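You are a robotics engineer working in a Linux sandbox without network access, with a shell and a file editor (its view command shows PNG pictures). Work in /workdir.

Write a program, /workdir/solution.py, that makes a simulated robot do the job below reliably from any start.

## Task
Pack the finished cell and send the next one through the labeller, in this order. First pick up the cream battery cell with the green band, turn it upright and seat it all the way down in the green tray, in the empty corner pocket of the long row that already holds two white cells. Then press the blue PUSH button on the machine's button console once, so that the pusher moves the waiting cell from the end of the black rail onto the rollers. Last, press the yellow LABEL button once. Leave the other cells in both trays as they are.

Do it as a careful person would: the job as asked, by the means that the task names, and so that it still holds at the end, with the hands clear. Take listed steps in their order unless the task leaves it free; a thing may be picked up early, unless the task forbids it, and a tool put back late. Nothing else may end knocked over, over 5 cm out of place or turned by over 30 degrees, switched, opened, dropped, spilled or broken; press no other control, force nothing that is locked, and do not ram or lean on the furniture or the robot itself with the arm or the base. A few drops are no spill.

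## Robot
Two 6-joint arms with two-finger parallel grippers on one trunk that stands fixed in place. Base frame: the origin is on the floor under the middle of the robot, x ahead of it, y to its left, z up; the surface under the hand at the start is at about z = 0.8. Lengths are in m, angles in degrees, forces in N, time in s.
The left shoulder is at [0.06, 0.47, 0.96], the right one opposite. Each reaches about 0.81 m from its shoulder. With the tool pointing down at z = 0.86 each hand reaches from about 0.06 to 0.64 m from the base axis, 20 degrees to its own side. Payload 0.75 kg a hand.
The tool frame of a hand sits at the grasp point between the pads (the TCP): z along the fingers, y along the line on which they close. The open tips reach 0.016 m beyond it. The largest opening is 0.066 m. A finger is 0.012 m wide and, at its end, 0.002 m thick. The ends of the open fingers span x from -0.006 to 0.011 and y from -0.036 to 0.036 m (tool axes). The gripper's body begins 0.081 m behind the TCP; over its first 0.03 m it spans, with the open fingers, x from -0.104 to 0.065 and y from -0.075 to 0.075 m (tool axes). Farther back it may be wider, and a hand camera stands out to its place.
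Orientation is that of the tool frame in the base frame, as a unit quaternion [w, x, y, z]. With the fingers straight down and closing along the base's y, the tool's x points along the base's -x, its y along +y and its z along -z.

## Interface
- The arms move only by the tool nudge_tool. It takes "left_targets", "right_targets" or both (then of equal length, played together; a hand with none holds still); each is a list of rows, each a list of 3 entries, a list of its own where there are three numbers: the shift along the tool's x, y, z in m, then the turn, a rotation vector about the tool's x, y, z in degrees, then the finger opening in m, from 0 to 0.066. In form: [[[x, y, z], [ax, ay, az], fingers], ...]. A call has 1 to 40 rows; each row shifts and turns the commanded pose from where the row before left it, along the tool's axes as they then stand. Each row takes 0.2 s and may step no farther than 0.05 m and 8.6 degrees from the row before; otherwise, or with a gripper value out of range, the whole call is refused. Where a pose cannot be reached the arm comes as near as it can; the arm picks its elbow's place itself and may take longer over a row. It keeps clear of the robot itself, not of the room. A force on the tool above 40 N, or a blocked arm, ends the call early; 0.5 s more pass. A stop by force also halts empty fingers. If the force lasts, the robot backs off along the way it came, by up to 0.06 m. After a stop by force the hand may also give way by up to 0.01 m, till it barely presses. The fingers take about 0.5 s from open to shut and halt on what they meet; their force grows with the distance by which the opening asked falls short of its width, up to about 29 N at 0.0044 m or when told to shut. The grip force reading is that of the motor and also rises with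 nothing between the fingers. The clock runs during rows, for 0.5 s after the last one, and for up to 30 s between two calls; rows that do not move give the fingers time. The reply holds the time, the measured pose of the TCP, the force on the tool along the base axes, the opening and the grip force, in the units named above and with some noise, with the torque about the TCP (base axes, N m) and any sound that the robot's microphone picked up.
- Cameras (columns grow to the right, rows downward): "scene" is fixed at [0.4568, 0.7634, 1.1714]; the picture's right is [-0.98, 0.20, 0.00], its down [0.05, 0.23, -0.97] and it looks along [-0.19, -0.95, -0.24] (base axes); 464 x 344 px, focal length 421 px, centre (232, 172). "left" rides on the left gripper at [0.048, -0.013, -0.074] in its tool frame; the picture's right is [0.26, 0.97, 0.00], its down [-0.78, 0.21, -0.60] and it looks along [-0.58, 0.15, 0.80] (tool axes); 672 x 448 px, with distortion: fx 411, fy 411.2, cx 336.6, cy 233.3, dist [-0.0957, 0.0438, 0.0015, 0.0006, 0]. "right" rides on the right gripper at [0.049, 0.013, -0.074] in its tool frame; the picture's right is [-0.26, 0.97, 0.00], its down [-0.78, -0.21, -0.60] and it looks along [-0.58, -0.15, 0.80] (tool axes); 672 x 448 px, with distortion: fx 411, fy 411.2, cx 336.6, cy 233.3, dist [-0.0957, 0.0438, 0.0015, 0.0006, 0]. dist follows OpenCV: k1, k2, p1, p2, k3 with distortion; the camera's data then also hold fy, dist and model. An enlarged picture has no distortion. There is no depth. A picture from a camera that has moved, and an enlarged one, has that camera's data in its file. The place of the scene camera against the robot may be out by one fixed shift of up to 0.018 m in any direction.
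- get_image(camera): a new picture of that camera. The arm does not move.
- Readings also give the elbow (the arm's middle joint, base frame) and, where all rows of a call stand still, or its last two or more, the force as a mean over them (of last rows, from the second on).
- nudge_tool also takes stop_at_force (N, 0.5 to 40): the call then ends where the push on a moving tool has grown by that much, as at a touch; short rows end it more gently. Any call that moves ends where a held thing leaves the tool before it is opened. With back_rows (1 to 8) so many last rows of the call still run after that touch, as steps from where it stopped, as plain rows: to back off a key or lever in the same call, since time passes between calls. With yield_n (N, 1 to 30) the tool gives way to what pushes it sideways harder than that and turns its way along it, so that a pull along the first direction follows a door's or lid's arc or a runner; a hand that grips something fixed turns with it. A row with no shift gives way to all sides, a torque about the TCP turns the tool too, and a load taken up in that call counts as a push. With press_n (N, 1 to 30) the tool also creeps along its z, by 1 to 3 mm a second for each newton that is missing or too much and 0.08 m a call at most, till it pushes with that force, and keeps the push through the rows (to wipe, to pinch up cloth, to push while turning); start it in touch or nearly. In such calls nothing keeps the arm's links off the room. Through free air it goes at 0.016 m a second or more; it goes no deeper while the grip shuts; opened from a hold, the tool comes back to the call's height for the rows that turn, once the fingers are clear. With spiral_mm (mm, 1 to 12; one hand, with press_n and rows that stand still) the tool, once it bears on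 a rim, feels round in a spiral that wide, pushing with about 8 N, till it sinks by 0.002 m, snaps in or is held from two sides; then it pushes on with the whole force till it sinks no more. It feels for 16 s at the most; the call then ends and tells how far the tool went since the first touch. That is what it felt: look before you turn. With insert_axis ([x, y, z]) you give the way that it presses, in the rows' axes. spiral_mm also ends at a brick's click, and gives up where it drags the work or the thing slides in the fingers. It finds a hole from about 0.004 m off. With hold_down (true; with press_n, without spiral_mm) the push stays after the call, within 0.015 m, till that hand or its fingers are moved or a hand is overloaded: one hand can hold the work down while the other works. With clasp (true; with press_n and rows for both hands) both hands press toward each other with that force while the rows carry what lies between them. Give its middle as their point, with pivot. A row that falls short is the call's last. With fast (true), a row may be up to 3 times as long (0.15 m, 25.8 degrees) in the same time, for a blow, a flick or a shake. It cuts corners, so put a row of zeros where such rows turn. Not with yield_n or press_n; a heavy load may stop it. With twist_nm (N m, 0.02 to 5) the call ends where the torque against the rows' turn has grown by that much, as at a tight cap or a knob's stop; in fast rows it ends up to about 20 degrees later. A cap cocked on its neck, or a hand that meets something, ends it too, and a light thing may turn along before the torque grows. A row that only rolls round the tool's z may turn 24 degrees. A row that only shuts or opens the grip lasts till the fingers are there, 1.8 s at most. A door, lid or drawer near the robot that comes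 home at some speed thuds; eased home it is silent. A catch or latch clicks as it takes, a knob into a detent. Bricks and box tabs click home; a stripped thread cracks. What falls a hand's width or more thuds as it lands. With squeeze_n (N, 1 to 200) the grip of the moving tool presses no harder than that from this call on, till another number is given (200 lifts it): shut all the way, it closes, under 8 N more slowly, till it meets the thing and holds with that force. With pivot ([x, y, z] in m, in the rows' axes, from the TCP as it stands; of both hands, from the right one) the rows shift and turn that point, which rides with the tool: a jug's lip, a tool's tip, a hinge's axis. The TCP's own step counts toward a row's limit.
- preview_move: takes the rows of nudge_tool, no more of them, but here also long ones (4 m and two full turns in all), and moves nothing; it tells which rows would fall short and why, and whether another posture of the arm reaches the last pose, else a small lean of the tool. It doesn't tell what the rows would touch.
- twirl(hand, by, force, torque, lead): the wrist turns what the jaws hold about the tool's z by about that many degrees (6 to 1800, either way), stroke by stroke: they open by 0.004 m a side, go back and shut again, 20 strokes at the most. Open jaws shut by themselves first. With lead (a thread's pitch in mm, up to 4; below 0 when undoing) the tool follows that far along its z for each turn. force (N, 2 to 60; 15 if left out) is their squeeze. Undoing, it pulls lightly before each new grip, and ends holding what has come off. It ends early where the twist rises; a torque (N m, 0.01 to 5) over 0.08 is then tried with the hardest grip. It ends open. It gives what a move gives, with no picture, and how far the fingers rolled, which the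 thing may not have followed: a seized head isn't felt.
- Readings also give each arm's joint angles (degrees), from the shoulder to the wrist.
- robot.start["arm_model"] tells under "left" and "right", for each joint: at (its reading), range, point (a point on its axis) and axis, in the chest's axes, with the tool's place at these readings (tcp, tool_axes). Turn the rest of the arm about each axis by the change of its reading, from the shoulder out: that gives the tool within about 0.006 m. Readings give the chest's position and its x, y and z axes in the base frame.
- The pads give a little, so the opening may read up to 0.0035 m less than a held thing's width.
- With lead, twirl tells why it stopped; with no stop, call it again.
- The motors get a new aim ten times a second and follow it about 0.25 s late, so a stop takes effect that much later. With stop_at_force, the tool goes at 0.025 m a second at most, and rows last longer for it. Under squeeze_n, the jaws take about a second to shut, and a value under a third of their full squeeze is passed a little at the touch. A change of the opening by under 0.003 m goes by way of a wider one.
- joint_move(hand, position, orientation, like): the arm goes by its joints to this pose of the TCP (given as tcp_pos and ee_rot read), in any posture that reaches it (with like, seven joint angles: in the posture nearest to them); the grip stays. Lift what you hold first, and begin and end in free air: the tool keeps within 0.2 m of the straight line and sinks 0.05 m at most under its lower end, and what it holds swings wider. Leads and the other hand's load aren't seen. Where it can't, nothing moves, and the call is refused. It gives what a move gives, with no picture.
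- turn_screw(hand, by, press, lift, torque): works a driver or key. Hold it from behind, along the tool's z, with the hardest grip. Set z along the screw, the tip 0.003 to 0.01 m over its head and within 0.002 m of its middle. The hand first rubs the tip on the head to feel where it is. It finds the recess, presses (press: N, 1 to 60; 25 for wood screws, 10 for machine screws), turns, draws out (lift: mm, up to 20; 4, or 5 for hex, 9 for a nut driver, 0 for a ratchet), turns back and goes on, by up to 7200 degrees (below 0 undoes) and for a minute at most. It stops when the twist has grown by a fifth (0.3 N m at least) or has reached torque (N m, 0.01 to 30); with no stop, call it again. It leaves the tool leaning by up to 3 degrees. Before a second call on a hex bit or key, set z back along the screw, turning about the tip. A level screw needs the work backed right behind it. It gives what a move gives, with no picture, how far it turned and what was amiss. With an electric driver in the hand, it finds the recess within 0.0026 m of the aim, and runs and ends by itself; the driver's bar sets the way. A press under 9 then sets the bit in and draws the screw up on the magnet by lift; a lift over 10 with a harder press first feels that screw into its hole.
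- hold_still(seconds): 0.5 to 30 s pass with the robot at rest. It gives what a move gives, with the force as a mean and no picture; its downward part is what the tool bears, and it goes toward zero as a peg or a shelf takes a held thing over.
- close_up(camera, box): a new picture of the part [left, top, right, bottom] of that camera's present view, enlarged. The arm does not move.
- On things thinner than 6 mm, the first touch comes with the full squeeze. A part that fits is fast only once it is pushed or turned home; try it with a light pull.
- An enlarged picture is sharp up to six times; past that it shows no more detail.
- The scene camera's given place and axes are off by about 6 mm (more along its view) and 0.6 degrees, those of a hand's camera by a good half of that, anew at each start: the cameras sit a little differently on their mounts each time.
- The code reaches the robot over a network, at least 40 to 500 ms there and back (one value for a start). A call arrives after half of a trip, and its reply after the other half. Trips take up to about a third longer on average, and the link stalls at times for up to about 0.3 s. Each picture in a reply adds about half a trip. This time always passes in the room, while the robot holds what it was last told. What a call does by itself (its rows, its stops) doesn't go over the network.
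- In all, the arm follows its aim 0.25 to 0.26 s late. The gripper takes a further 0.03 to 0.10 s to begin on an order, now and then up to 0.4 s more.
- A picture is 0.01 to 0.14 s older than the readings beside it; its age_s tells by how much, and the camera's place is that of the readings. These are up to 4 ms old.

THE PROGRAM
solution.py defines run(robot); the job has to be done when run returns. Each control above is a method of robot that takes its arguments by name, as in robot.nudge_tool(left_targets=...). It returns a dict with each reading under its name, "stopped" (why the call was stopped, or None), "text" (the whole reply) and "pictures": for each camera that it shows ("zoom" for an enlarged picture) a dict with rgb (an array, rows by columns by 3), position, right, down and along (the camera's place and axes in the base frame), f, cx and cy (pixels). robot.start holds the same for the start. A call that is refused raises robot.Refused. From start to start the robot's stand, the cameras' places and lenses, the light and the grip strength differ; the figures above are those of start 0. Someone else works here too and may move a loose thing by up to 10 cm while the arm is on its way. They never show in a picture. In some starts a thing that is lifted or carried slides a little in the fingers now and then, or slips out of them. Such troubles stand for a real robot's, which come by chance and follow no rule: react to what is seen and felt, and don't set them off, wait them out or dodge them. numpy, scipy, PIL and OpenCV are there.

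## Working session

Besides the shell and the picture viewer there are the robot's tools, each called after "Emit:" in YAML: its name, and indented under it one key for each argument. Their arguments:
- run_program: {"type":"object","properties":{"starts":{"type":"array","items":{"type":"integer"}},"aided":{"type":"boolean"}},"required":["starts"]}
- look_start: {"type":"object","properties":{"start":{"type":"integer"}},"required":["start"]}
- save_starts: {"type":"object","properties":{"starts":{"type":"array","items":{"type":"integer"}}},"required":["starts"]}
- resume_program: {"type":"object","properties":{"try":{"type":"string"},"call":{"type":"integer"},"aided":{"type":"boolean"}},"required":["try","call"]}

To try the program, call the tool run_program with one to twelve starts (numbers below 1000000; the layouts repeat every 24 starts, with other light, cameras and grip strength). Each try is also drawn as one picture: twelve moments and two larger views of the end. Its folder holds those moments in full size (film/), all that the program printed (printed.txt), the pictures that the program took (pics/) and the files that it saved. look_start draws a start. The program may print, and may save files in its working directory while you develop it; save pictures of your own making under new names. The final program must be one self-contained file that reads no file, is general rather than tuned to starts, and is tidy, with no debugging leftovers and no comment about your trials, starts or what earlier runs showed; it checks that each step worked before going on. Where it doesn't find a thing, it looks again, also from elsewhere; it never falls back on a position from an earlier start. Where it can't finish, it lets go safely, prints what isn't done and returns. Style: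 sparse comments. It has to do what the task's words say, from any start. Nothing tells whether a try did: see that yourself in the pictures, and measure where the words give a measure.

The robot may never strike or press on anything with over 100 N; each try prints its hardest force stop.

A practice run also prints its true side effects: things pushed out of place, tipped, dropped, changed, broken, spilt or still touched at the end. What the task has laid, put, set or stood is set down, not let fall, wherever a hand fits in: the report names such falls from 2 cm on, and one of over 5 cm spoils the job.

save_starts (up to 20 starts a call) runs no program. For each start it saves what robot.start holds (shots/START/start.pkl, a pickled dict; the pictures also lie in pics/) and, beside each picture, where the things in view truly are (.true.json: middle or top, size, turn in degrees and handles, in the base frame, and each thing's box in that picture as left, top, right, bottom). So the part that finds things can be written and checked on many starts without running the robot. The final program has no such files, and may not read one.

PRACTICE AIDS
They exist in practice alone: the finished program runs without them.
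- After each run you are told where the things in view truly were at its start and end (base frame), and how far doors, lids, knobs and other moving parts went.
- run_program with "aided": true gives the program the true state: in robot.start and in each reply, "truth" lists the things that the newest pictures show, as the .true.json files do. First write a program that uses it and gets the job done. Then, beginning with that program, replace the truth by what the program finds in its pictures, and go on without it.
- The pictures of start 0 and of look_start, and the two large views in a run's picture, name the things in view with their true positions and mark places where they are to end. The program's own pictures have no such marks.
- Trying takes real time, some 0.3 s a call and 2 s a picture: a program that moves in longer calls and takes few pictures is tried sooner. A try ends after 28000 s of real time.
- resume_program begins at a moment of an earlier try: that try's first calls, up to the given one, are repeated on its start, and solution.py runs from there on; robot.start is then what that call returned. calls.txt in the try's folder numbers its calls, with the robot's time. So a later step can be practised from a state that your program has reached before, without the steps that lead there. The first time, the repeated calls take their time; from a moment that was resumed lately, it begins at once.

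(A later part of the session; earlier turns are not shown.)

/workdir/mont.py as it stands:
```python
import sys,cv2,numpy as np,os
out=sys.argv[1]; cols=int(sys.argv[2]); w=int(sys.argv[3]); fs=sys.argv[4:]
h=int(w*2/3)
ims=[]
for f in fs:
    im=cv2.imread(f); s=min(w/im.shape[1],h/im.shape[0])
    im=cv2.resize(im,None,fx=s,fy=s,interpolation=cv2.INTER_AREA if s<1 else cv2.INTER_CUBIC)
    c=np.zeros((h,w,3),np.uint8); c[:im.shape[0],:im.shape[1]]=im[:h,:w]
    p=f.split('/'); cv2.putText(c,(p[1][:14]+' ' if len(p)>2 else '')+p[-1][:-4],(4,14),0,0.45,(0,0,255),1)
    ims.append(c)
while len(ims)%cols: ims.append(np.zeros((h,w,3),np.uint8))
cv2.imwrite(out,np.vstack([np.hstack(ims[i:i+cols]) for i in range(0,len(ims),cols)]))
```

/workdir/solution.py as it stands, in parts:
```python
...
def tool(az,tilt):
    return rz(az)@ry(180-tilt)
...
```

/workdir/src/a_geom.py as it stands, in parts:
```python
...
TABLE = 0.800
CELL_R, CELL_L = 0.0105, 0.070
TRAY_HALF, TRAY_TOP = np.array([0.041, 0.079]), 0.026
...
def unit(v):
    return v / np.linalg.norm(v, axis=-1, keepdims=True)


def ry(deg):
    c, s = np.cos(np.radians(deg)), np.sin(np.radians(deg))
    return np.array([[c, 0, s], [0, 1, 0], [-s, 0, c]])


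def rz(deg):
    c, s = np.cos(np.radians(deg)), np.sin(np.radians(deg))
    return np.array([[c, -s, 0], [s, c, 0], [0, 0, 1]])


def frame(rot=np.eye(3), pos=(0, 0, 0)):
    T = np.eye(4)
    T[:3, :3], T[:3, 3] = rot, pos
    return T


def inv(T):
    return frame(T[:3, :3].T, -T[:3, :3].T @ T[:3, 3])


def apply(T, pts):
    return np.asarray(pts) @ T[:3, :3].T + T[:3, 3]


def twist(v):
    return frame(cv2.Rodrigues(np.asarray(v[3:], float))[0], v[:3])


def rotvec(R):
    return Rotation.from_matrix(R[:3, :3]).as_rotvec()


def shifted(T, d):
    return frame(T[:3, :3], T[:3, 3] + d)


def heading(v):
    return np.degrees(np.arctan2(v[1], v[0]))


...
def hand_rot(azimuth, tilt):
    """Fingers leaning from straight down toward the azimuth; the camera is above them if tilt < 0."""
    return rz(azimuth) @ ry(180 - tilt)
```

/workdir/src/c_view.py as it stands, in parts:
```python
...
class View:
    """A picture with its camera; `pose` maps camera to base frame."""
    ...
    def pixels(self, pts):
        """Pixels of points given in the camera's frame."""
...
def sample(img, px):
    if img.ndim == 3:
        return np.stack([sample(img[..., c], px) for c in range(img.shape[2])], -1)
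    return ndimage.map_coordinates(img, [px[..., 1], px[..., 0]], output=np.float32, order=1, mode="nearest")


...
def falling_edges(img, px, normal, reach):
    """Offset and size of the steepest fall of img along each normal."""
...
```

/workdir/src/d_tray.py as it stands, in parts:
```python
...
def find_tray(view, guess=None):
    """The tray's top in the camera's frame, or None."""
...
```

```bash
cd /workdir; cat >> dev/t_finger.py <<'E'
print('free y')
def outline(g,w):
    xp,xm,z,s1,s2,s3,th,dy,sy=g; P=[];N=[]
    for sg in (-1,1):
        y=w/2*1000+dy
        for a,b in (([xp+s2*20,y+th+s3*20,z-20],[xp,y+th,z]),([xp,y,z],[xm,y,z]),([xm,y,z],[xm+s1*30,y+sy*30,z-30])):
            a,b=np.array(a)*[1,sg,1]/1000,np.array(b)*[1,sg,1]/1000
            t=np.linspace(.15,.85,10)[:,None]; P.append(a+(b-a)*t); N.append(np.tile(unit(b-a)*-sg,(10,1)))
    return np.vstack(P),np.vstack(N)
g=np.r_[g,0,0]; ms=np.c_[ms,[x[5][3:] for x in S]]
for reach in (8,4,3):
    H=[]
    for (s,h,v,img,mount,m,w),mm in zip(S,ms):
        C=inv(mount@twist(np.r_[mm[:3]/1000,np.radians(mm[3:])])); P,N=outline(g,w)
        px=v.pixels(apply(C,P)); al=v.pixels(apply(C,P+1e-4*N))-px; n=unit(al[:,::-1]*[1,-1])
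        off,fall=falling_edges(-img,px,n,reach); H.append((px+n*off[:,None],n,fall))
    def res(x):
        out=[]
        for (s,h,v,img,mount,m,w),mm,(hit,n,fall) in zip(S,x[9:].reshape(-1,6),H):
            C=inv(mount@twist(np.r_[mm[:3]/1000,np.radians(mm[3:])])); P,N=outline(x[:9],w)
            out.append(((v.pixels(apply(C,P))-hit)*n).sum(1)); out.append((mm-m)/[1,1,1,.2,.2,.2])
        return np.r_[np.concatenate(out),(x[6]-2)*1]
    f=least_squares(res,np.r_[g,ms.ravel()],loss='soft_l1'); g=f.x[:9]; ms=f.x[9:].reshape(-1,6)
    print(reach,g.round(3).tolist(),np.sqrt(np.mean(f.fun**2)),np.median([h[2] for h in H]))
for x,m in zip(S,ms): print(x[0],x[1],x[5],m,x[6])
print(f.fun[:60].reshape(6,10)); print(f.fun[66:126].reshape(6,10))
E
python3 dev/t_finger.py | sed -n '/free/,$p'
```

```text
free y
8 [7.001, -3.199, 18.917, -0.334, 0.196, 0.456, 2.694, 1.446, 0.086] 0.20623952716196398 116.46965
4 [6.976, -3.272, 19.036, -0.352, 0.197, 0.453, 2.616, 1.49, 0.096] 0.21236022268155313 115.86449
3 [6.985, -3.286, 19.044, -0.349, 0.196, 0.458, 2.562, 1.492, 0.096] 0.2188064859053044 116.07987
3 left [-1.6  0.5 -5.2 -0.2  0.1  0.1] [-1.9  0.7 -4.5 -0.2  0.1 -0. ] 0.066
3 right [ 5.5  0.2 -0.6  0.   0.3  0.1] [ 5.2  0.2 -1.1 -0.   0.3 -0. ] 0.066
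4 left [-1.1  3.7 -0.8  0.   0.   0.1] [-1.3  2.7 -0.5  0.   0.   0.1] 0.0659
6 left [-2.2  0.1 -4.5 -0.2  0.1  0.1] [-2.4  0.6 -4.7 -0.2  0.1 -0.1] 0.0661
6 right [-3.1  0.5  7.   0.  -0.2  0. ] [-3.2 -0.5  7.3  0.  -0.3  0.2] 0.0661
7 left [ 0.9 -5.3 -6.4 -0.1  0.3  0.2] [ 1.5 -4.1 -6.9 -0.1  0.3  0.1] 0.066
[[-0.1  0.2 -0.  -0.1 -0.1 -0.1  0.1 -0.1 -0.4 -0.1]
 [ 0.   0.4  0.1  0.  -0.3 -0.  -0.  -0.2 -0.2 -0.1]
 [ 0.1  0.1  0.1  0.1  0.   0.1 -0.  -0.  -0.  -0.1]
 [-0.1 -0.1  0.1 -0.   0.1  0.2  0.2  0.1  0.1  0.2]
 [-0.   0.   0.1  0.1 -0.1 -0.1  0.   0.1  0.1 -0. ]
 [-0.   0.2  0.1  0.1 -0.1  0.   0.3 -0.1  0.   0.1]]
[[-0.1 -0.1 -0.  -0.  -0.   0.1 -0.   0.  -0.   0.2]
 [-0.2 -0.1  0.1 -0.1 -0.1 -0.  -0.2 -0.  -0.   0.2]
 [ 0.  -0.  -0.  -0.   0.1  0.2 -0.4  0.2  0.2  0.1]
 [ 0.2  0.1  0.   0.5  0.  -0.2  0.  -0.2 -0.  -0.2]
 [ 0.1  0.2  0.1  0.   0.1  0.  -0.1 -0.3 -0.  -0.2]
 [ 0.1 -0.   0.1 -0.1  0.1  0.1 -0.2 -0.   0.1 -0.1]]
```

```bash
cd /workdir; cat > src/b_arm.py <<'E'

# ---------------------------------------------------------------- one arm

OPEN = 0.066
PARK = np.array([40.0, -25, 100, 0, 105, 40])
FRICTION_LAG = np.array([0.2, 1.15, 0.55, 0.35, 0.25, 0.3])  # degrees by which a moving joint trails its aim
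SAG = np.array([0, 0.6, 0, 0, 0.3, 0])


class Arm:
    """Joint-space control of one arm. `q` holds the true angles: the motors' plus the calibrated offsets."""

    def __init__(self, robot, side):
        self.robot, self.side, self.sign = robot, side, 1 if side == "right" else -1
        model = robot.start["arm_model"][side]
        points = np.array(model["point"])
        self.shoulder = points[1] + robot.start["chest position"]
        self.upper, self.fore, self.hand = np.linalg.norm(
            [points[3] - points[1], points[5] - points[3], model["tcp"] - points[5]], axis=1)
        self.crook = np.degrees(np.arccos((points[3] - points[1])[2] / self.upper)) - model["at"][1]
        self.limits = np.delete(model["range"], 2, 0)
        self.offsets, self.mount_error = np.zeros(6), np.zeros(6)
        self.read(robot.start)
        self.aim, self.lag, self.grip = self.motors.copy(), FRICTION_LAG.copy(), OPEN
        self.doubt = np.array([np.diag([0.1, 0.05]) * d * d for d in FRICTION_LAG])
        self.given_mount = inv(self.fk(self.motors)) @ View(robot.start["pictures"][side]).pose

    def fk(self, q):
        s = self.sign
        base = rz(s * q[0])
        fore = base @ ry(q[1] + q[2])
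        R = fore @ rz(s * q[3]) @ ry(q[4]) @ rz(s * q[5])
        upper = base @ ry(q[1] + self.crook)
        return frame(R, self.shoulder + self.upper * upper[:, 2] + self.fore * fore[:, 2] + self.hand * R[:, 2])

    def solutions(self, T):
        """Both wrist postures for a pose; out of reach, those of the stretched arm."""
        w = T[:3, 3] - self.hand * T[:3, 2] - self.shoulder
        d, a, b = np.linalg.norm(w), self.upper, self.fore
        inner = np.degrees(np.arccos(np.clip([(a * a + d * d - b * b) / (2 * a * d),
                                              (b * b + d * d - a * a) / (2 * b * d)], -1, 1)))
        slope = np.degrees(np.arccos(w[2] / d))
        lift = slope - inner[0] - self.crook
        M = (rz(heading(w)) @ ry(slope + inner[1])).T @ T[:3, :3]
        bend = np.degrees(np.arccos(np.clip(M[2, 2], -1, 1)))
        s = self.sign
        return [np.array([s * heading(w), lift, slope + inner[1] - lift, s * heading(k * M[:2, 2]), k * bend,
                          s * heading([-k * M[2, 0], k * M[2, 1]])]) for k in (1, -1)]

    def ik(self, T, near=None):
        near = self.q if near is None else near
        return min(self.solutions(T), key=lambda q: abs(q - near).sum())

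    def slack(self, q):
        """Degrees left to the joint limits, to a stretched arm and to a straight or folded wrist."""
        m = q - self.offsets
        return min((m - self.limits[:, 0]).min(), (self.limits[:, 1] - m).min(),
                   (m[2] - 24) / 2, abs(m[4]) - 10, 112 - m[4])

    @property
    def q(self):
        return self.motors + self.offsets

    @property
    def pose(self):
        return self.fk(self.q)

    @property
    def mount(self):
        return self.given_mount @ twist(self.mount_error)

    def read(self, reply):
        w, x, y, z = reply[self.side + "_ee_rot"]
        T = frame(Rotation.from_quat([x, y, z, w]).as_matrix(), reply[self.side + "_tcp_pos"])
        self.motors = self.ik(T, np.delete(reply[self.side + "_joint angles"], 2))
        self.width, self.reply = reply[self.side + "_grip_width"], reply

    def send(self, aims, **options):
        """Play joint aims as rows. False if the robot ended the call early."""
        for i in range(0, len(aims), 40):
            poses = [self.fk(q) for q in [self.aim] + aims[i:i + 40]]
            steps = [inv(a) @ b for a, b in zip(poses, poses[1:])]
            rows = [[s[:3, 3].tolist(), np.degrees(rotvec(s)).tolist(), self.grip] for s in steps]
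            self.read(self.robot.nudge_tool(**{self.side + "_targets": rows}, **options))
            self.aim = aims[i:i + 40][-1].copy()
            if self.reply["stopped"] or abs(self.aim - self.motors).max() > 6:
                self.aim = self.motors - SAG
                self.doubt[:, 0, 0] += FRICTION_LAG ** 2
                return False
        return True

    def aims_along(self, path, speed):
        """Aims that lead each joint by its friction lag, spaced into rows that ease in and out."""
        path = np.array([self.q] + list(path)) - self.offsets
        fine = np.vstack([np.linspace(a, b, 2 + int(abs(b - a).max()))[:-1] for a, b in zip(path, path[1:])]
                         + [path[-1:]])
        poses = [self.fk(q) for q in fine]
        cost = np.cumsum([0] + [max(np.linalg.norm(b[:3, 3] - a[:3, 3]) / 0.03, np.linalg.norm(rotvec(inv(a) @ b)) / 0.09,
                                    1e-6) / speed for a, b in zip(poses, poses[1:])])
        t = np.linspace(0, 1, 2 + int(1.25 * cost[-1] + min(2 * cost[-1], 2)))
        t = (0.5 * t + 0.25 - 0.25 * np.cos(np.pi * t)) * cost[-1]
        rows = np.array([np.interp(t, cost, fine[:, j]) for j in range(6)]).T
        ways, held = [], rows[0]
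        for q, ahead in zip(rows[1:], list(rows[2:]) + [rows[-1]]):
            way = np.where(abs(ahead - held) > 0.03, np.sign(ahead - held), ways[-1] if ways else 0)
            held = np.where(abs(q - held) > 0.03, q, held)
            ways.append(way)
        return [q - SAG + w * self.lag for q, w in zip(rows[1:], ways)], ways[-1], cost[-1] * speed

    def follow(self, path, speed=1.0, free=True):
        """Move through true joint postures, then take the strain off so that the arm does not creep."""
        aims, way, size = self.aims_along(path, speed)
        goal = path[-1] - self.offsets
        if not self.send(aims + [aims[-1], goal - SAG]):
            return False
        if free:
            self.learn(self.motors - goal, way, size)
        return True

    def learn(self, miss, way, size):
        """Kalman update of each joint's aim and lag from where it came to rest."""
        for j in np.flatnonzero(way):
            P = self.doubt[j] + np.diag([0.002 + 0.02 * min(size, 10), 0.001]) * FRICTION_LAG[j] ** 2
            h = np.array([1, -way[j]])
            gain = P @ h / (h @ P @ h + 0.002 + 0.01 * FRICTION_LAG[j] ** 2)
            self.doubt[j] = P - np.outer(gain, h @ P)
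            self.aim[j] += gain[0] * miss[j]
            self.lag[j] = np.clip(self.lag[j] + gain[1] * miss[j], 0.3 * FRICTION_LAG[j], 2 * FRICTION_LAG[j])

    def line(self, goal, start=None):
        """Postures along a straight line of the tool."""
        path = [self.q if start is None else start]
        A = self.fk(path[0])
        turn, shift = rotvec(inv(A) @ goal), goal[:3, 3] - A[:3, 3]
        n = 1 + int(max(np.linalg.norm(shift) / 0.015, np.linalg.norm(turn) / 0.1))
        for t in np.arange(1, n + 1) / n:
            path.append(self.ik(shifted(A @ twist(np.r_[0, 0, 0, turn * t]), shift * t), path[-1]))
        return path[1:]

    def set_grip(self, width, **options):
        self.grip = width
        return self.send([self.aim] * 3, **options)

    def look(self):
        """A picture from the hand camera, with the calibrated pose."""
        view = View(self.robot.get_image(camera=self.side)["pictures"][self.side])
        view.motors = self.motors = self.ik(view.pose @ inv(self.given_mount), self.motors)
        view.pose = self.pose @ self.mount
        return view

E
cat > src/e_calib.py <<'E'

# ---------------------------------------------------------------- calibration

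def finger_outline(width):
    """Points on the outline of both fingertips in the tool frame, with the way along the outline."""
    edges = np.array([[[12.3, 12.0, -4.0], [8.3, 2.9, 16.0]],
                      [[8.3, 0.4, 16.0], [-1.6, 0.4, 16.0]],
                      [[-1.6, 0.4, 16.0], [-12.1, 3.3, -14.0]]]) / 1000 + [0, width / 2, 0]
    t = np.linspace(0.15, 0.85, 8)[:, None]
    pts, ways = [], []
    for side in (-1, 1):
        for a, b in edges * [1, side, 1]:
            pts.append(a + (b - a) * t)
            ways.append(np.tile(-side * unit(b - a), (len(t), 1)))
    return np.vstack(pts), np.vstack(ways)


def find_fingers(views, mount):
    """Edge pixels and normals of the open fingertips, which stay dark in all pictures of one hand."""
    view, img = views[0], np.max([v.rgb.mean(-1) for v in views], 0)
    pts, ways = finger_outline(OPEN)
    local = apply(inv(mount), pts)
    normal = unit((view.pixels(apply(inv(mount), pts + 1e-4 * ways)) - view.pixels(local))[:, ::-1] * [1, -1])
    grid = np.array(list(itertools.product(np.arange(-12, 12.1, 1.0) / 1000, repeat=3)))
    px = view.pixels(local + grid[:, None])
    light = np.minimum(img, 130)
    px = px[(sample(light, px + 3 * normal) - sample(light, px - 3 * normal)).sum(1).argmax()]
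    offset, fall = falling_edges(-img, px, normal, 5)
    ok = fall > 25
    return (view, pts[ok], (px + normal * offset[:, None])[ok], normal[ok]) if ok.sum() > 28 else None


class Calibration:
    """Joint offsets and camera mounts that make all sightings of the tray and the fingertips agree."""

    SIGHT = np.r_[0.0007, 0.0007, 0.0009, np.radians([0.35, 0.35, 0.25])]
    PRIOR = np.r_[1.2, 1.0, 1.2, 2.5, 2.0, 2.5, [0.004] * 3, np.radians([0.3] * 3)]

    def __init__(self, arms):
        self.arms, self.sightings, self.fingers = arms, [], {}
        self.places = []

    @property
    def tray(self):
        x, y, yaw = self.places[-1]
        return frame(rz(yaw), (x, y, TABLE + TRAY_TOP))

    def misfit(self, x, sightings):
        errors = {arm: x[12 * i:12 * i + 12] for i, arm in enumerate(self.arms)}
        mounts = {arm: arm.given_mount @ twist(e[6:]) for arm, e in errors.items()}
        places = x[12 * len(self.arms):].reshape(-1, 3)
        out = [e / self.PRIOR for e in errors.values()]
        for arm, motors, seen, k in sightings:
            place = frame(rz(places[k, 2]), (*places[k, :2], TABLE + TRAY_TOP))
            E = inv(place) @ arm.fk(motors + errors[arm][:6]) @ mounts[arm] @ seen
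            out.append(np.r_[E[:3, 3], E[[2, 0, 1], [1, 2, 0]]] / self.SIGHT)
        for arm, (view, pts, hit, normal) in self.fingers.items():
            err = ((view.pixels(apply(inv(mounts[arm]), pts)) - hit) * normal).sum(1)
            out.append(np.arcsinh(err) / 2.5)
        return np.concatenate(out)

    def solve(self, sightings, places):
        x = np.concatenate([np.r_[a.offsets, a.mount_error] for a in self.arms] + list(places))
        scale = np.r_[np.tile(self.PRIOR, len(self.arms)), np.tile([0.01, 0.01, 2], len(places))]
        return least_squares(self.misfit, x, args=(sightings,), x_scale=scale, max_nfev=8)

    def adopt(self, fit):
        for i, arm in enumerate(self.arms):
            arm.offsets, arm.mount_error = fit.x[12 * i:12 * i + 6], fit.x[12 * i + 6:12 * i + 12]
        self.places = list(fit.x[12 * len(self.arms):].reshape(-1, 3))

    def add_fingers(self, arm, found):
        self.fingers[arm] = found
        self.adopt(self.solve(self.sightings, self.places))

    def add_tray(self, arm, view, seen):
        """Take in a sighting. False if it does not fit the earlier ones, so that the tray has been moved."""
        now = view.pose @ seen
        if self.places and now[:3, 0] @ self.tray[:3, 0] < 0:
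            seen, now = seen @ frame(rz(180)), now @ frame(rz(180))
        still = bool(self.places)
        if still:
            before = self.solve(self.sightings, self.places).cost
            sightings = self.sightings + [(arm, view.motors, seen, len(self.places) - 1)]
            fit = self.solve(sightings, self.places)
            still = fit.cost - before < 25
        if not still:
            sightings = self.sightings + [(arm, view.motors, seen, len(self.places))]
            fit = self.solve(sightings, self.places + [np.r_[now[:2, 3], heading(now[:, 0])]])
        self.sightings = sightings
        self.adopt(fit)
        view.pose = arm.fk(view.motors + arm.offsets) @ arm.mount
        return still

E
cat > dev/spy.py <<'E'

# ---- development wrapper: logs every reply
import pickle as _pk
class Spy:
    def __init__(s,robot):
        s._r=robot; s.start=robot.start; s.Refused=robot.Refused; s.log=[('start',{},robot.start)]; s.truth={}; s.t=0; s._see(robot.start)
    def _see(s,r):
        s.t=r.get('time_s',s.t)
        for x in r.get('truth') or []:
            s.truth[x['name']]=x
    def __getattr__(s,n):
        def f(**kw):
            r=getattr(s._r,n)(**kw); s.log.append((n,kw,r)); s._see(r); return r
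        return f
    def save(s): _pk.dump(s.log,open('log.pkl','wb'))
E
cat > dev/exp3.py <<'E'
def run(robot):
    np.set_printoptions(precision=1,suppress=True,linewidth=200)
    robot=Spy(robot)
    try: main(robot)
    finally: robot.save()
def aim(arm,target,az,tilt,dist,up=10):
    M=arm.mount; d=np.cos(np.radians(up))*M[:3,2]-np.sin(np.radians(up))*M[:3,1]
    R=hand_rot(az,tilt)
    return frame(R,target-R@(M[:3,3]+d*dist))
def main(robot):
    L,R=Arm(robot,'left'),Arm(robot,'right'); cal=Calibration([L,R])
    tc=np.array(robot.truth['green finished tray']['centre'])
    def go(A,T,tag,lin=True,speed=1,free=True):
        ok=A.follow(A.line(T) if lin else [A.solutions(T)[0]],speed,free)
        print(tag,ok,'miss',1000*(A.pose[:3,3]-T[:3,3]),np.degrees(rotvec(inv(T)@A.pose)),A.reply['stopped'] or '')
    def cell(): 
        c=robot.truth['labelled cell']; return c['centre'],c['yaw'],c['tilt']
    R.follow([PARK])
    for A,vs in ((L,[(-40,20,.32),(-70,15,.28),(90,-55,.25)]),(R,[(40,15,.32),(90,20,.28),(180,-45,.25)])):
        views=[]
        for az,tilt,d in vs:
            go(A,aim(A,tc,az,tilt,d),'view',False); v=A.look(); views.append(v)
            T=find_tray(v); s=cal.add_tray(A,v,T)
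        cal.add_fingers(A,find_fingers(views,A.mount)); print(A.side,s,A.offsets,A.mount_error[:3]*1000,cal.places[-1]*[1000,1000,1])
        A.follow([PARK])
    shift=cal.tray[:3,3]-tc; shift[2]=0
    W=frame(rz(cal.places[-1][2]),cal.tray[:3,3])@inv(frame(np.eye(3),np.r_[tc[:2],0.826]))
    A=L if tc[1]>-0.06 else R
    def grasp():
        c=np.array(robot.truth['labelled cell']['centre'])
        return W@frame(hand_rot(90,35),[c[0],c[1]-0.020,TABLE+0.0205])
    G=grasp()
    go(A,shifted(G,[0,0,0.12])@frame(ry(20)),'above',False); A.look(); print(cell())
    G=grasp()
    go(A,shifted(G,[0,-0.025,0.05]),'hover'); A.look(); print(cell())
    G=grasp()
    go(A,shifted(G,[0,-0.012,0.02]),'near'); A.look(); print(cell())
    G=grasp()
    go(A,G,'at'); go(A,G,'at'); A.look(); print(cell())
    A.set_grip(0); print('grip',A.width,A.reply[A.side+'_grip_force']); A.look(); print(cell())
    go(A,shifted(G,[0,0,0.03]),'lift',speed=.5); A.look(); print(cell(),A.width)
    held=inv(G)@W@frame(np.array([[1,0,0],[0,0,-1],[0,1,0.]]),np.array(robot.truth['labelled cell']['centre'])*[1,1,0]+[0,0.035,TABLE+CELL_R])
    az=90 if A is L else 170
    Rp=W[:3,:3]@hand_rot(az,-55)
    pk=apply(W,np.r_[robot.truth['green finished tray pocket two']['top'][:2],0.826])
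    def at(h): return frame(Rp,pk+[0,0,h]-Rp@held[:3,3])
    go(A,shifted(G,[0,0,0.09]),'lift'); A.look(); print(cell(),A.width)
    go(A,at(0.05),'turned',False); v=A.look(); print(cell(),A.width)
    go(A,at(0.02),'20'); v=A.look(); print(cell(),A.width)
    go(A,at(0.005),'5'); go(A,at(0.005),'5'); v=A.look(); print(cell(),A.width)
    go(A,at(-0.008),'-8',speed=.2,free=False); v=A.look(); print(cell(),A.width)
    if cell()[0][2]>0.858: 
        go(A,at(0.03),'up'); return
    go(A,at(-0.025),'-25',speed=.2,free=False); v=A.look(); print(cell(),A.width)
    A.set_grip(0.04); A.look(); print(cell())
    go(A,shifted(at(0.02),-0.03*Rp[:,2]),'back');A.set_grip(OPEN); A.look(); print(cell())
E
cat > build.sh <<'E'
#!/bin/bash
cat src/a_geom.py src/b_arm.py src/c_view.py src/d_tray.py src/e_calib.py "$@" > solution.py
E
chmod +x build.sh; ./build.sh dev/spy.py dev/exp3.py; python3 - <<'E'
import pickle
exec(open('/workdir/solution.py').read())
class Rb: start=pickle.load(open('/workdir/shots/0/start.pkl','rb'))
for s in ('left','right'):
    a=Arm(Rb,s); print(a.upper,a.fore,a.hand,a.crook,a.motors.round(2),a.given_mount[:3,3])
    aims,way,size=a.aims_along([PARK],1); print(len(aims),way,size)
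    print(np.round(a.aims_along([a.q+[0.1,-0.1,0.01,0.2,0,0]],1)[0]-a.q,2))
E
```

```text
0.3058203721140892 0.29997263208499536 0.19981684113207276 11.232594865646828 [ 5.9560e+01  8.7700e+00  6.8610e+01 -5.0000e-02  1.0339e+02  5.9440e+01] [ 0.04781921 -0.01270439 -0.07417157]
11 [-1. -1.  1.  1.  1. -1.] 7.000163101520725
[[ 0.3  -1.85  0.01  0.55 -0.3   0.  ]]
0.30588295147000266 0.29994869561309984 0.19971204270148557 11.223263937387875 [ 60.02  13.97  66.58   0.17 100.07  59.94] [ 0.04966776  0.0137031  -0.07431654]
13 [-1. -1.  1. -1.  1. -1.] 8.157442836655528
[[ 0.3  -1.85  0.01  0.55 -0.3   0.  ]]
```

Emit:
run_program:
  starts: [8,9]
  aided: true

```text
start 8: the program ran to its end; ended at 114 s after 42 calls; force stops 0; side effects: done cell is still touched; picture: runs/008_start8/film.png
truly, at the start (base frame, m): labelled cell middle [0.38, 0.095, 0.811], turned 0.0 degrees; green finished tray pocket two top [0.371, -0.033, 0.803], turned -180.0 degrees; blue push button middle [0.517, -0.069, 0.857], slid to -0.0 (shut 0.0, open 0.003); yellow label button middle [0.517, -0.109, 0.857], slid to -0.0 (shut 0.0, open 0.003); stock cell middle [0.371, -0.147, 0.838], turned -90.0 degrees; red emergency stop middle [0.517, -0.242, 0.877], slid to 0.0 (shut 0.0, open 0.006); stock cell middle [0.409, -0.147, 0.838], turned -90.0 degrees; stock cell middle [0.371, -0.109, 0.838], turned -90.0 degrees; black reset button middle [0.517, -0.189, 0.857], slid to -0.0 (shut 0.0, open 0.003); green cycle button middle [0.517, -0.149, 0.857], slid to -0.0 (shut 0.0, open 0.003); green finished tray middle [0.39, -0.09, 0.813], turned -180.0 degrees; red main switch middle [0.571, -0.242, 0.862], turned to 90.0 degrees (shut 0.0, open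 90.0); white feed button middle [0.517, -0.029, 0.857], slid to -0.0 (shut 0.0, open 0.003); new cell middle [0.519, 0.091, 0.838], turned -99.0 degrees; new cell middle [0.519, 0.129, 0.838], turned 94.0 degrees; new cell middle [0.519, 0.053, 0.838], turned -61.0 degrees
truly, at the end (base frame, m): labelled cell middle [0.368, -0.03, 0.891], turned 109.0 degrees; green finished tray pocket two top [0.371, -0.033, 0.803], turned 180.0 degrees; blue push button middle [0.517, -0.069, 0.857], slid to -0.0 (shut 0.0, open 0.003); yellow label button middle [0.517, -0.109, 0.857], slid to -0.0 (shut 0.0, open 0.003); stock cell middle [0.371, -0.109, 0.838], turned -90.0 degrees; green finished tray middle [0.39, -0.09, 0.813], turned 180.0 degrees; stock cell middle [0.371, -0.147, 0.838], turned -90.0 degrees; stock cell middle [0.409, -0.147, 0.838], turned -90.0 degrees; white feed button middle [0.517, -0.029, 0.857], slid to -0.0 (shut 0.0, open 0.003); new cell middle [0.519, 0.053, 0.838], turned -61.0 degrees; green cycle button middle [0.517, -0.149, 0.857], slid to -0.0 (shut 0.0, open 0.003); new cell middle [0.519, 0.091, 0.838], turned -99.0 degrees; purple returned cell middle [0.557, 0.053, 0.838], turned -20.0 degrees; black reset button middle [0.517, -0.189, 0.857], slid to -0.0 (shut 0.0, open 0.003); new cell middle [0.519, 0.129, 0.838], turned 94.0 degrees; blue returned cell middle [0.557, 0.091, 0.838], turned -70.0 degrees
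truly, parts that move: blue push button slides from 0 (shut) to 3 (open) mm: -0 at the start, -0 to -0 on the way, -0 at the end; yellow label button slides from 0 (shut) to 3 (open) mm: -0 at the start, -0 to -0 on the way, -0 at the end; red emergency stop slides from 0 (shut) to 6 (open) mm: 0 at the start, 0 to 0 on the way, 0 at the end; black reset button slides from 0 (shut) to 3 (open) mm: -0 at the start, -0 to -0 on the way, -0 at the end; green cycle button slides from 0 (shut) to 3 (open) mm: -0 at the start, -0 to -0 on the way, -0 at the end; red main switch turns from 0 (shut) to 90 (open) degrees: 90 at the start, 90 to 90 on the way, 90 at the end; white feed button slides from 0 (shut) to 3 (open) mm: -0 at the start, -0 to -0 on the way, -0 at the end
view True miss [-0.4  1.3  2.2] [-0.2 -0.4  0.2] 
view True miss [ 0.3 -0.9 -1.8] [ 0.2  0.  -0.2] 
view True miss [ 1.2 -2.1  0.3] [ 0.1  0.1 -0.1] 
left True [ 0.  -0.2 -0.   1.6  0.8  0.1] [-3.3  0.4 -1.3] [381.6 -94.1  -0. ]
view True miss [ 1.9 -0.2 -0.5] [ 0.2  0.2 -0.3] 
view True miss [ 1.4 -0.9 -1.4] [0.5 0.2 0.4] 
view True miss [-3.   2.6 -1.9] [ 0.5 -0.4 -0.6] 
right True [-0.8 -0.3  0.7  0.7  3.4 -3.9] [ 0.8 -2.   1.9] [379.5 -93.8  -0.3]
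above True miss [ -2.1  -3.1 -24.2] [-1.3  2.   0.3] 
([0.38, 0.095, 0.811], 0.0, 90)
hover True miss [2.  1.1 0.1] [ 0.5 -0.5 -0.1] 
([0.38, 0.095, 0.811], 0.0, 90)
near True miss [ 0.8  3.3 14.6] [ 0.4 -1.1 -0.6] 
([0.38, 0.095, 0.811], 0.0, 90)
at True miss [-0.7 -0.5  2.1] [ 0.3 -0.   0. ] 
at True miss [0.1 0.3 0.7] [ 0.1 -0.2 -0.2] 
([0.38, 0.095, 0.811], 0.0, 90)
grip 0.0203 29.6
([0.379, 0.095, 0.811], -2.0, 90)
lift True miss [-1.2 -1.3 -6.7] [-0.3  0.7  0. ] 
([0.377, 0.094, 0.833], -1.0, 89) 0.0203
lift True miss [ 1.1  1.7 -3. ] [-0.1  0.2  0.1] 
([0.379, 0.097, 0.897], -1.0, 90) 0.0203
turned True miss [-1.4 -0.6  3.3] [ 0.3 -0.2  0.2] 
([0.367, -0.03, 0.911], 109.0, 2) 0.0201
20 True miss [-0.2 -0.3 -0.5] [ 0.2 -0.1 -0.2] 
([0.368, -0.03, 0.877], 109.0, 1) 0.0201
5 True miss [ 0.2  0.4 -0.7] [-0.4  0.  -0.3] 
5 True miss [ 0.6  0.8 -1.2] [-0.1  0.1  0.2] 
([0.369, -0.03, 0.861], 109.0, 2) 0.0201
-8 True miss [ 1.5  0.7 11.1] [0.7 1.  0.4] 
([0.37, -0.03, 0.861], 109.0, 2) 0.0201
up True miss [-0.1 -0.3  3.3] [0.4 0.  0.3]

start 9: the program ran to its end; ended at 97 s after 48 calls; force stops 0; side effects: none; picture: runs/008_start9/film.png
truly, at the start (base frame, m): labelled cell middle [0.38, 0.145, 0.811], turned 0.0 degrees; green finished tray pocket two top [0.371, 0.017, 0.803], turned -180.0 degrees; blue push button middle [0.517, -0.019, 0.857], slid to -0.0 (shut 0.0, open 0.003); yellow label button middle [0.517, -0.059, 0.857], slid to -0.0 (shut 0.0, open 0.003); stock cell middle [0.371, -0.097, 0.838], turned -90.0 degrees; stock cell middle [0.371, -0.059, 0.838], turned -90.0 degrees; stock cell middle [0.409, -0.097, 0.838], turned -90.0 degrees; green finished tray middle [0.39, -0.04, 0.813], turned -180.0 degrees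; red emergency stop middle [0.517, -0.192, 0.877], slid to 0.0 (shut 0.0, open 0.006); green cycle button middle [0.517, -0.099, 0.857], slid to -0.0 (shut 0.0, open 0.003); black reset button middle [0.517, -0.139, 0.857], slid to -0.0 (shut 0.0, open 0.003); white feed button middle [0.517, 0.021, 0.857], slid to -0.0 (shut 0.0, open 0.003); new cell middle [0.519, 0.141, 0.838], turned -99.0 degrees; new cell middle [0.519, 0.103, 0.838], turned -61.0 degrees; new cell middle [0.519, 0.179, 0.838], turned 94.0 degrees; red main switch middle [0.571, -0.192, 0.862], turned to 90.0 degrees (shut 0.0, open 90.0)
truly, at the end (base frame, m): labelled cell middle [0.372, 0.014, 0.838], turned 31.0 degrees; green finished tray pocket two top [0.372, 0.015, 0.803], turned 180.0 degrees; blue push button middle [0.517, -0.019, 0.857], slid to -0.0 (shut 0.0, open 0.003); yellow label button middle [0.517, -0.059, 0.857], slid to -0.0 (shut 0.0, open 0.003); stock cell middle [0.372, -0.061, 0.838], turned -90.0 degrees; green finished tray middle [0.391, -0.042, 0.813], turned 180.0 degrees; white feed button middle [0.517, 0.021, 0.857], slid to -0.0 (shut 0.0, open 0.003); stock cell middle [0.372, -0.099, 0.838], turned -90.0 degrees; stock cell middle [0.41, -0.099, 0.838], turned -90.0 degrees; new cell middle [0.519, 0.103, 0.838], turned -61.0 degrees; new cell middle [0.519, 0.141, 0.838], turned -99.0 degrees; purple returned cell middle [0.557, 0.103, 0.838], turned -20.0 degrees; new cell middle [0.519, 0.179, 0.838], turned 94.0 degrees; blue returned cell middle [0.557, 0.141, 0.838], turned -70.0 degrees; black infeed tray middle [0.538, 0.16, 0.813], turned -90.0 degrees; new cell middle [0.519, 0.217, 0.838], turned -110.0 degrees
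truly, parts that move: blue push button slides from 0 (shut) to 3 (open) mm: -0 at the start, -0 to -0 on the way, -0 at the end; yellow label button slides from 0 (shut) to 3 (open) mm: -0 at the start, -0 to -0 on the way, -0 at the end; red emergency stop slides from 0 (shut) to 6 (open) mm: 0 at the start, 0 to 0 on the way, 0 at the end; green cycle button slides from 0 (shut) to 3 (open) mm: -0 at the start, -0 to -0 on the way, -0 at the end; black reset button slides from 0 (shut) to 3 (open) mm: -0 at the start, -0 to -0 on the way, -0 at the end; white feed button slides from 0 (shut) to 3 (open) mm: -0 at the start, -0 to -0 on the way, -0 at the end; red main switch turns from 0 (shut) to 90 (open) degrees: 90 at the start, 90 to 90 on the way, 90 at the end; red tester probe slides from 0 (shut) to 13 (open) mm: 0 at the start, 0 to 0 on the way, 0 at the end
view True miss [-0.9 -0.4 -0.3] [ 0.  -0.2  0.1] 
view True miss [ 0.7 -0.3  1.2] [-0.1 -0.  -0.2] 
view True miss [-0.4  0.9 -2.5] [-0.3 -0.2 -0.4] 
left True [-0.   0.1 -0.3 -0.9 -1.1 -2.1] [ 0.1 -4.9 -5.1] [396.8 -38.6   0.1]
view True miss [-0.4 -1.9 -4.5] [ 0.2  0.6 -0. ] 
view True miss [1.3 1.4 1.2] [ 0.2 -0.5  0.1] 
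view True miss [-1.   0.3 -2.2] [-0.1 -0.3 -0.6] 
right True [ 1.2  0.7 -0.5 -4.1 -1.5  1. ] [-1.7 -2.1 -7.2] [397.8 -40.5   0.3]
above True miss [-0.6 -0.3 -0.7] [ 0.  -0.1  0.2] 
([0.38, 0.145, 0.811], 0.0, 90)
hover True miss [-0.1  0.6 -0.9] [-0.4  0.1  0.1] 
([0.38, 0.145, 0.811], 0.0, 90)
near True miss [-1.6  1.1 -9.9] [-0.8 -0.4  0.3] 
([0.38, 0.145, 0.811], 0.0, 90)
at True miss [ 0.6 -0.7 -1.9] [ 0.1 -0.2  0.1] 
at True miss [0.1 0.4 0.2] [-0.1 -0.1 -0. ] 
([0.38, 0.145, 0.811], 0.0, 90)
grip 0.0201 32.7
([0.38, 0.145, 0.811], 0.0, 90)
lift True miss [ 0.6 -0.2 -3.1] [-0.1 -0.2  0.1] 
([0.38, 0.144, 0.837], 0.0, 90) 0.0201
lift True miss [ 0.6 -0.1  0.8] [-0.  -0.1 -0.2] 
([0.38, 0.144, 0.901], 0.0, 90) 0.0201
turned True miss [-0.2 -0.   5.2] [ 0.5 -0.2  0.2] 
([0.37, 0.016, 0.914], 31.0, 0) 0.0201
20 True miss [-1.5  1.8 -2. ] [-0.2 -0.3 -0.1] 
([0.369, 0.018, 0.877], 31.0, 0) 0.0201
5 True miss [0.5 0.  0.5] [ 0.1 -0.  -0.1] 
5 True miss [-1.5  1.1 -1. ] [-0.3 -0.3 -0. ] 
([0.369, 0.017, 0.863], 31.0, 0) 0.0201
-8 True miss [ 1.1 -0.8  1.3] [0.2 0.2 0.1] 
([0.371, 0.015, 0.852], 31.0, 0) 0.0201
-25 True miss [ 1.4 -1.6  3.7] [ 0.2  0.5 -0. ] 
([0.372, 0.014, 0.838], 31.0, 1) 0.0201
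([0.372, 0.014, 0.838], 31.0, 0)
back True miss [ 0.2 -0.7  3.4] [0.3 0.7 0.1] 
([0.372, 0.014, 0.838], 31.0, 0)
```

```bash
cd /workdir; cat > dev/t_track.py <<'E'
import sys,pickle
sys.path.insert(0,'/workdir/dev')
import kin0
for f in ('a_geom',): exec(open(f'/workdir/src/{f}.py').read())
np.set_printoptions(precision=2,suppress=True,linewidth=200)
log=pickle.load(open(sys.argv[1]+'/log.pkl','rb'))
cmd={h:frame(*kin0.pose(log[0][2],h)[::-1]) for h in ('left','right')}
for i,(n,kw,r) in enumerate(log):
    if n!='nudge_tool': continue
    h='left' if 'left_targets' in kw else 'right'
    Q=[]
    for row in kw[h+'_targets']:
        cmd[h]=cmd[h]@twist(np.r_[row[0],np.radians(row[1])]); Q.append(kin0.ik(h,cmd[h][:3,3],cmd[h][:3,:3]))
    q=kin0.ik(h,*kin0.pose(r,h))
    if h==sys.argv[2]:
        print(i,len(Q),r['time_s'],'q',q.round(),'push-q',Q[-2]-q if Q[-2] is not None else None,'end-q',Q[-1]-q if Q[-1] is not None else None, [l for l in r['text'].split('\n') if not l.startswith(('left','right','chest','time'))])
E
python3 dev/t_track.py runs/008_start8 right; python3 dev/t_track.py runs/008_start9 left | head -11; python3 mont.py pics/m1.png 3 600 $(ls runs/008_start8/pics/*right.png | tail -9 | sed -n '1p;3p;6p;8p') $(ls runs/008_start9/pics/*left.png | tail -9 | sed -n '3p;5p;7p;8p;9p')
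```

```text
1 12 3.2 q [ 40. -26. 101.   0. 105.  40.] push-q [ 0.64 -0.38 -0.05 -0.02  0.37  0.76] end-q [ 0.44  0.77 -0.6  -0.37  0.12  0.46] []
10 15 37.4 q [ 59.  -5. 110.  -6.  61.  20.] push-q [ 0.27  0.89  0.4  -0.07 -0.48 -0.14] end-q [-0.    0.   -0.05  0.22 -0.16  0.25] []
12 16 42.9 q [ 31.   4. 107.  20.  56. -65.] push-q [-0.17  0.73 -0.51  0.29 -0.11 -0.36] end-q [ 0.11 -0.09 -0.07  0.03  0.25 -0.06] []
14 31 51.7 q [ 72.  12. 105. -52.  54. -79.] push-q [-0.    0.3  -0.38  0.22 -0.39 -0.55] end-q [-0.28 -0.51  0.1   0.52 -0.05 -0.25] []
16 40 62.6 q [ 44. -21. 100.  -7.  96.  30.] push-q [ 0.26  0.49 -0.89 -0.82 -0.05 -2.56] end-q [-0.39 -0.29 -1.01  0.26  0.96  0.07] []
17 9 65.4 q [ 41. -25.  99.  -1. 102.  44.] push-q [-0.19 -0.55 -0.54  0.35  0.52  0.23] end-q [ 0.03  0.26 -0.03  0.01  0.18 -0.08] []
18 26 71.7 q [ 58.  59.  22.   7.  85. -27.] push-q [ 0.2  -1.81  0.87  0.68 -1.31 -0.28] end-q [-0.01 -2.41  1.07  0.33 -0.84  0.02] []
20 10 75.5 q [ 53.  39.  75.  32.  37. -54.] push-q [-0.14 -2.53  0.63  0.88  0.06 -0.36] end-q [ 0.07 -1.78  0.11  0.52  0.17 -0.12] []
22 6 78.5 q [ 54.  42.  72.  32.  36. -54.] push-q [ 0.24  0.15  0.02  0.81 -0.49 -0.28] end-q [ 0.03 -0.6   0.51  0.47 -0.4  -0.07] []
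24 6 81.5 q [ 55.  47.  70.  32.  34. -53.] push-q [ 0.19  0.44 -0.5   0.4  -0.08 -0.21] end-q [-0.02 -0.61 -0.1   0.73  0.02 -0.42] []
25 3 83.1 q [ 55.  47.  70.  32.  34. -54.] push-q [-0.15  0.42 -0.45  0.78  0.13 -0.16] end-q [ 0.03 -0.66 -0.    0.49  0.05 -0.01] []
27 3 85.8 q [ 55.  47.  70.  32.  34. -54.] push-q [ 0.05 -0.64 -0.04  0.46  0.06  0.04] end-q [ 0.05 -0.64 -0.04  0.46  0.06  0.04] []
29 7 88.9 q [ 55.  45.  69.  30.  38. -51.] push-q [ 0.14 -2.32 -0.55  0.51  0.04 -0.11] end-q [-0.04 -1.24 -0.07  0.78 -0.1  -0.21] []
31 7 92.0 q [ 55.  41.  64.  26.  45. -45.] push-q [ 0.08 -2.97  0.31  0.57 -0.24 -0.28] end-q [-0.1  -1.76  0.8   0.8  -0.37 -0.38] []
33 32 100.2 q [ 75.  33.  82. -60.  68. -67.] push-q [ 0.16 -2.22  0.39 -0.02 -0.05 -0.19] end-q [-0.02 -0.96 -0.04  0.2  -0.17 -0.09] []
35 6 103.2 q [ 75.  37.  84. -61.  66. -63.] push-q [0.22 0.4  0.12 0.07 0.04 0.07] end-q [ 0.03 -0.85 -0.3   0.29  0.15 -0.02] []
37 4 105.7 q [ 75.  39.  83. -62.  65. -62.] push-q [ 0.2   0.    0.74 -0.11 -0.52  0.48] end-q [ 0.01 -1.29  0.34  0.11 -0.44  0.38] []
38 3 107.3 q [ 75.  39.  83. -62.  65. -61.] push-q [ 0.02 -2.74  0.83  0.1  -0.38  0.04] end-q [ 0.02 -1.48  0.41  0.33 -0.27 -0.1 ] []
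40 7 110.4 q [ 75.  38.  84. -64.  64. -59.] push-q [ 0.17  1.2   0.37  0.98 -0.57  0.13] end-q [-0.02 -0.15 -0.06  1.2  -0.45  0.  ] []
42 5 113.3 q [ 75.  35.  83. -61.  66. -64.] push-q [ 0.2  -2.06 -0.58  0.56  0.15 -0.18] end-q [ 0.02 -0.72 -0.13  0.34  0.02 -0.05] []
2 15 7.0 q [ 70.  11.  93. -12.  59.  34.] push-q [ 0.03  0.64  0.33 -0.15 -0.26 -0.45] end-q [-0.17 -0.51 -0.22  0.2  -0.01 -0.15] []
4 12 10.5 q [ 55.  18.  85.   6.  63. -16.] push-q [-0.26  0.61 -0.4   0.48 -0.04 -0.57] end-q [-0.09 -0.55  0.11  0.16 -0.25 -0.26] []
6 40 19.8 q [37. 23. 97. 68. 47. 79.] push-q [ 0.24  0.24  0.42 -0.91 -0.25 -1.27] end-q [-0.04  0.31  0.62  0.09 -0.53  0.29] []
7 5 21.4 q [36. 23. 98. 71. 46. 83.] push-q [-0.14  0.43  0.37  0.3  -0.55  0.15] end-q [ 0.03 -0.73 -0.08 -0.04 -0.38 -0.18] []
9 30 29.1 q [ 40. -27. 101.   1. 105.  41.] push-q [ 0.6  -0.5  -0.17 -0.48  0.61  0.26] end-q [ 0.43  0.66 -0.61 -0.13  0.41  0.54] []
18 27 63.0 q [ 51.  34.  65.  -9.  95. 143.] push-q [ 0.09  0.83 -0.63 -0.22 -0.25  0.29] end-q [-0.12  0.   -0.21  0.13  0.05  0.09] []
20 9 65.5 q [ 56.  58.  38. -19. 114. 145.] push-q [ 0.24  0.77 -0.66 -0.47  0.33 -0.11] end-q [ 0.03 -0.04 -0.24 -0.12  0.04  0.1 ] []
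22 6 67.4 q [ 55.  57.  48. -18. 106. 147.] push-q [-0.13 -2.    0.35 -0.19 -0.11  0.21] end-q [ 0.08 -1.19 -0.07 -0.54  0.19  0.01] []
24 4 68.9 q [ 55.  55.  54. -19. 101. 148.] push-q [-0.21 -2.46  0.97 -0.33 -0.37  0.34] end-q [-0.03 -1.3   0.55 -0.11 -0.12  0.16] []
25 3 70.1 q [ 54.  55.  54. -19. 101. 148.] push-q [-0.14 -2.28  0.74 -0.06 -0.37  0.31] end-q [ 0.05 -1.05  0.26 -0.24 -0.1   0.13] []
27 3 71.7 q [ 54.  55.  54. -19. 102. 148.] push-q [ 0.07 -1.08  0.4  -0.22 -0.2   0.18] end-q [ 0.07 -1.08  0.4  -0.22 -0.2   0.18] []
```

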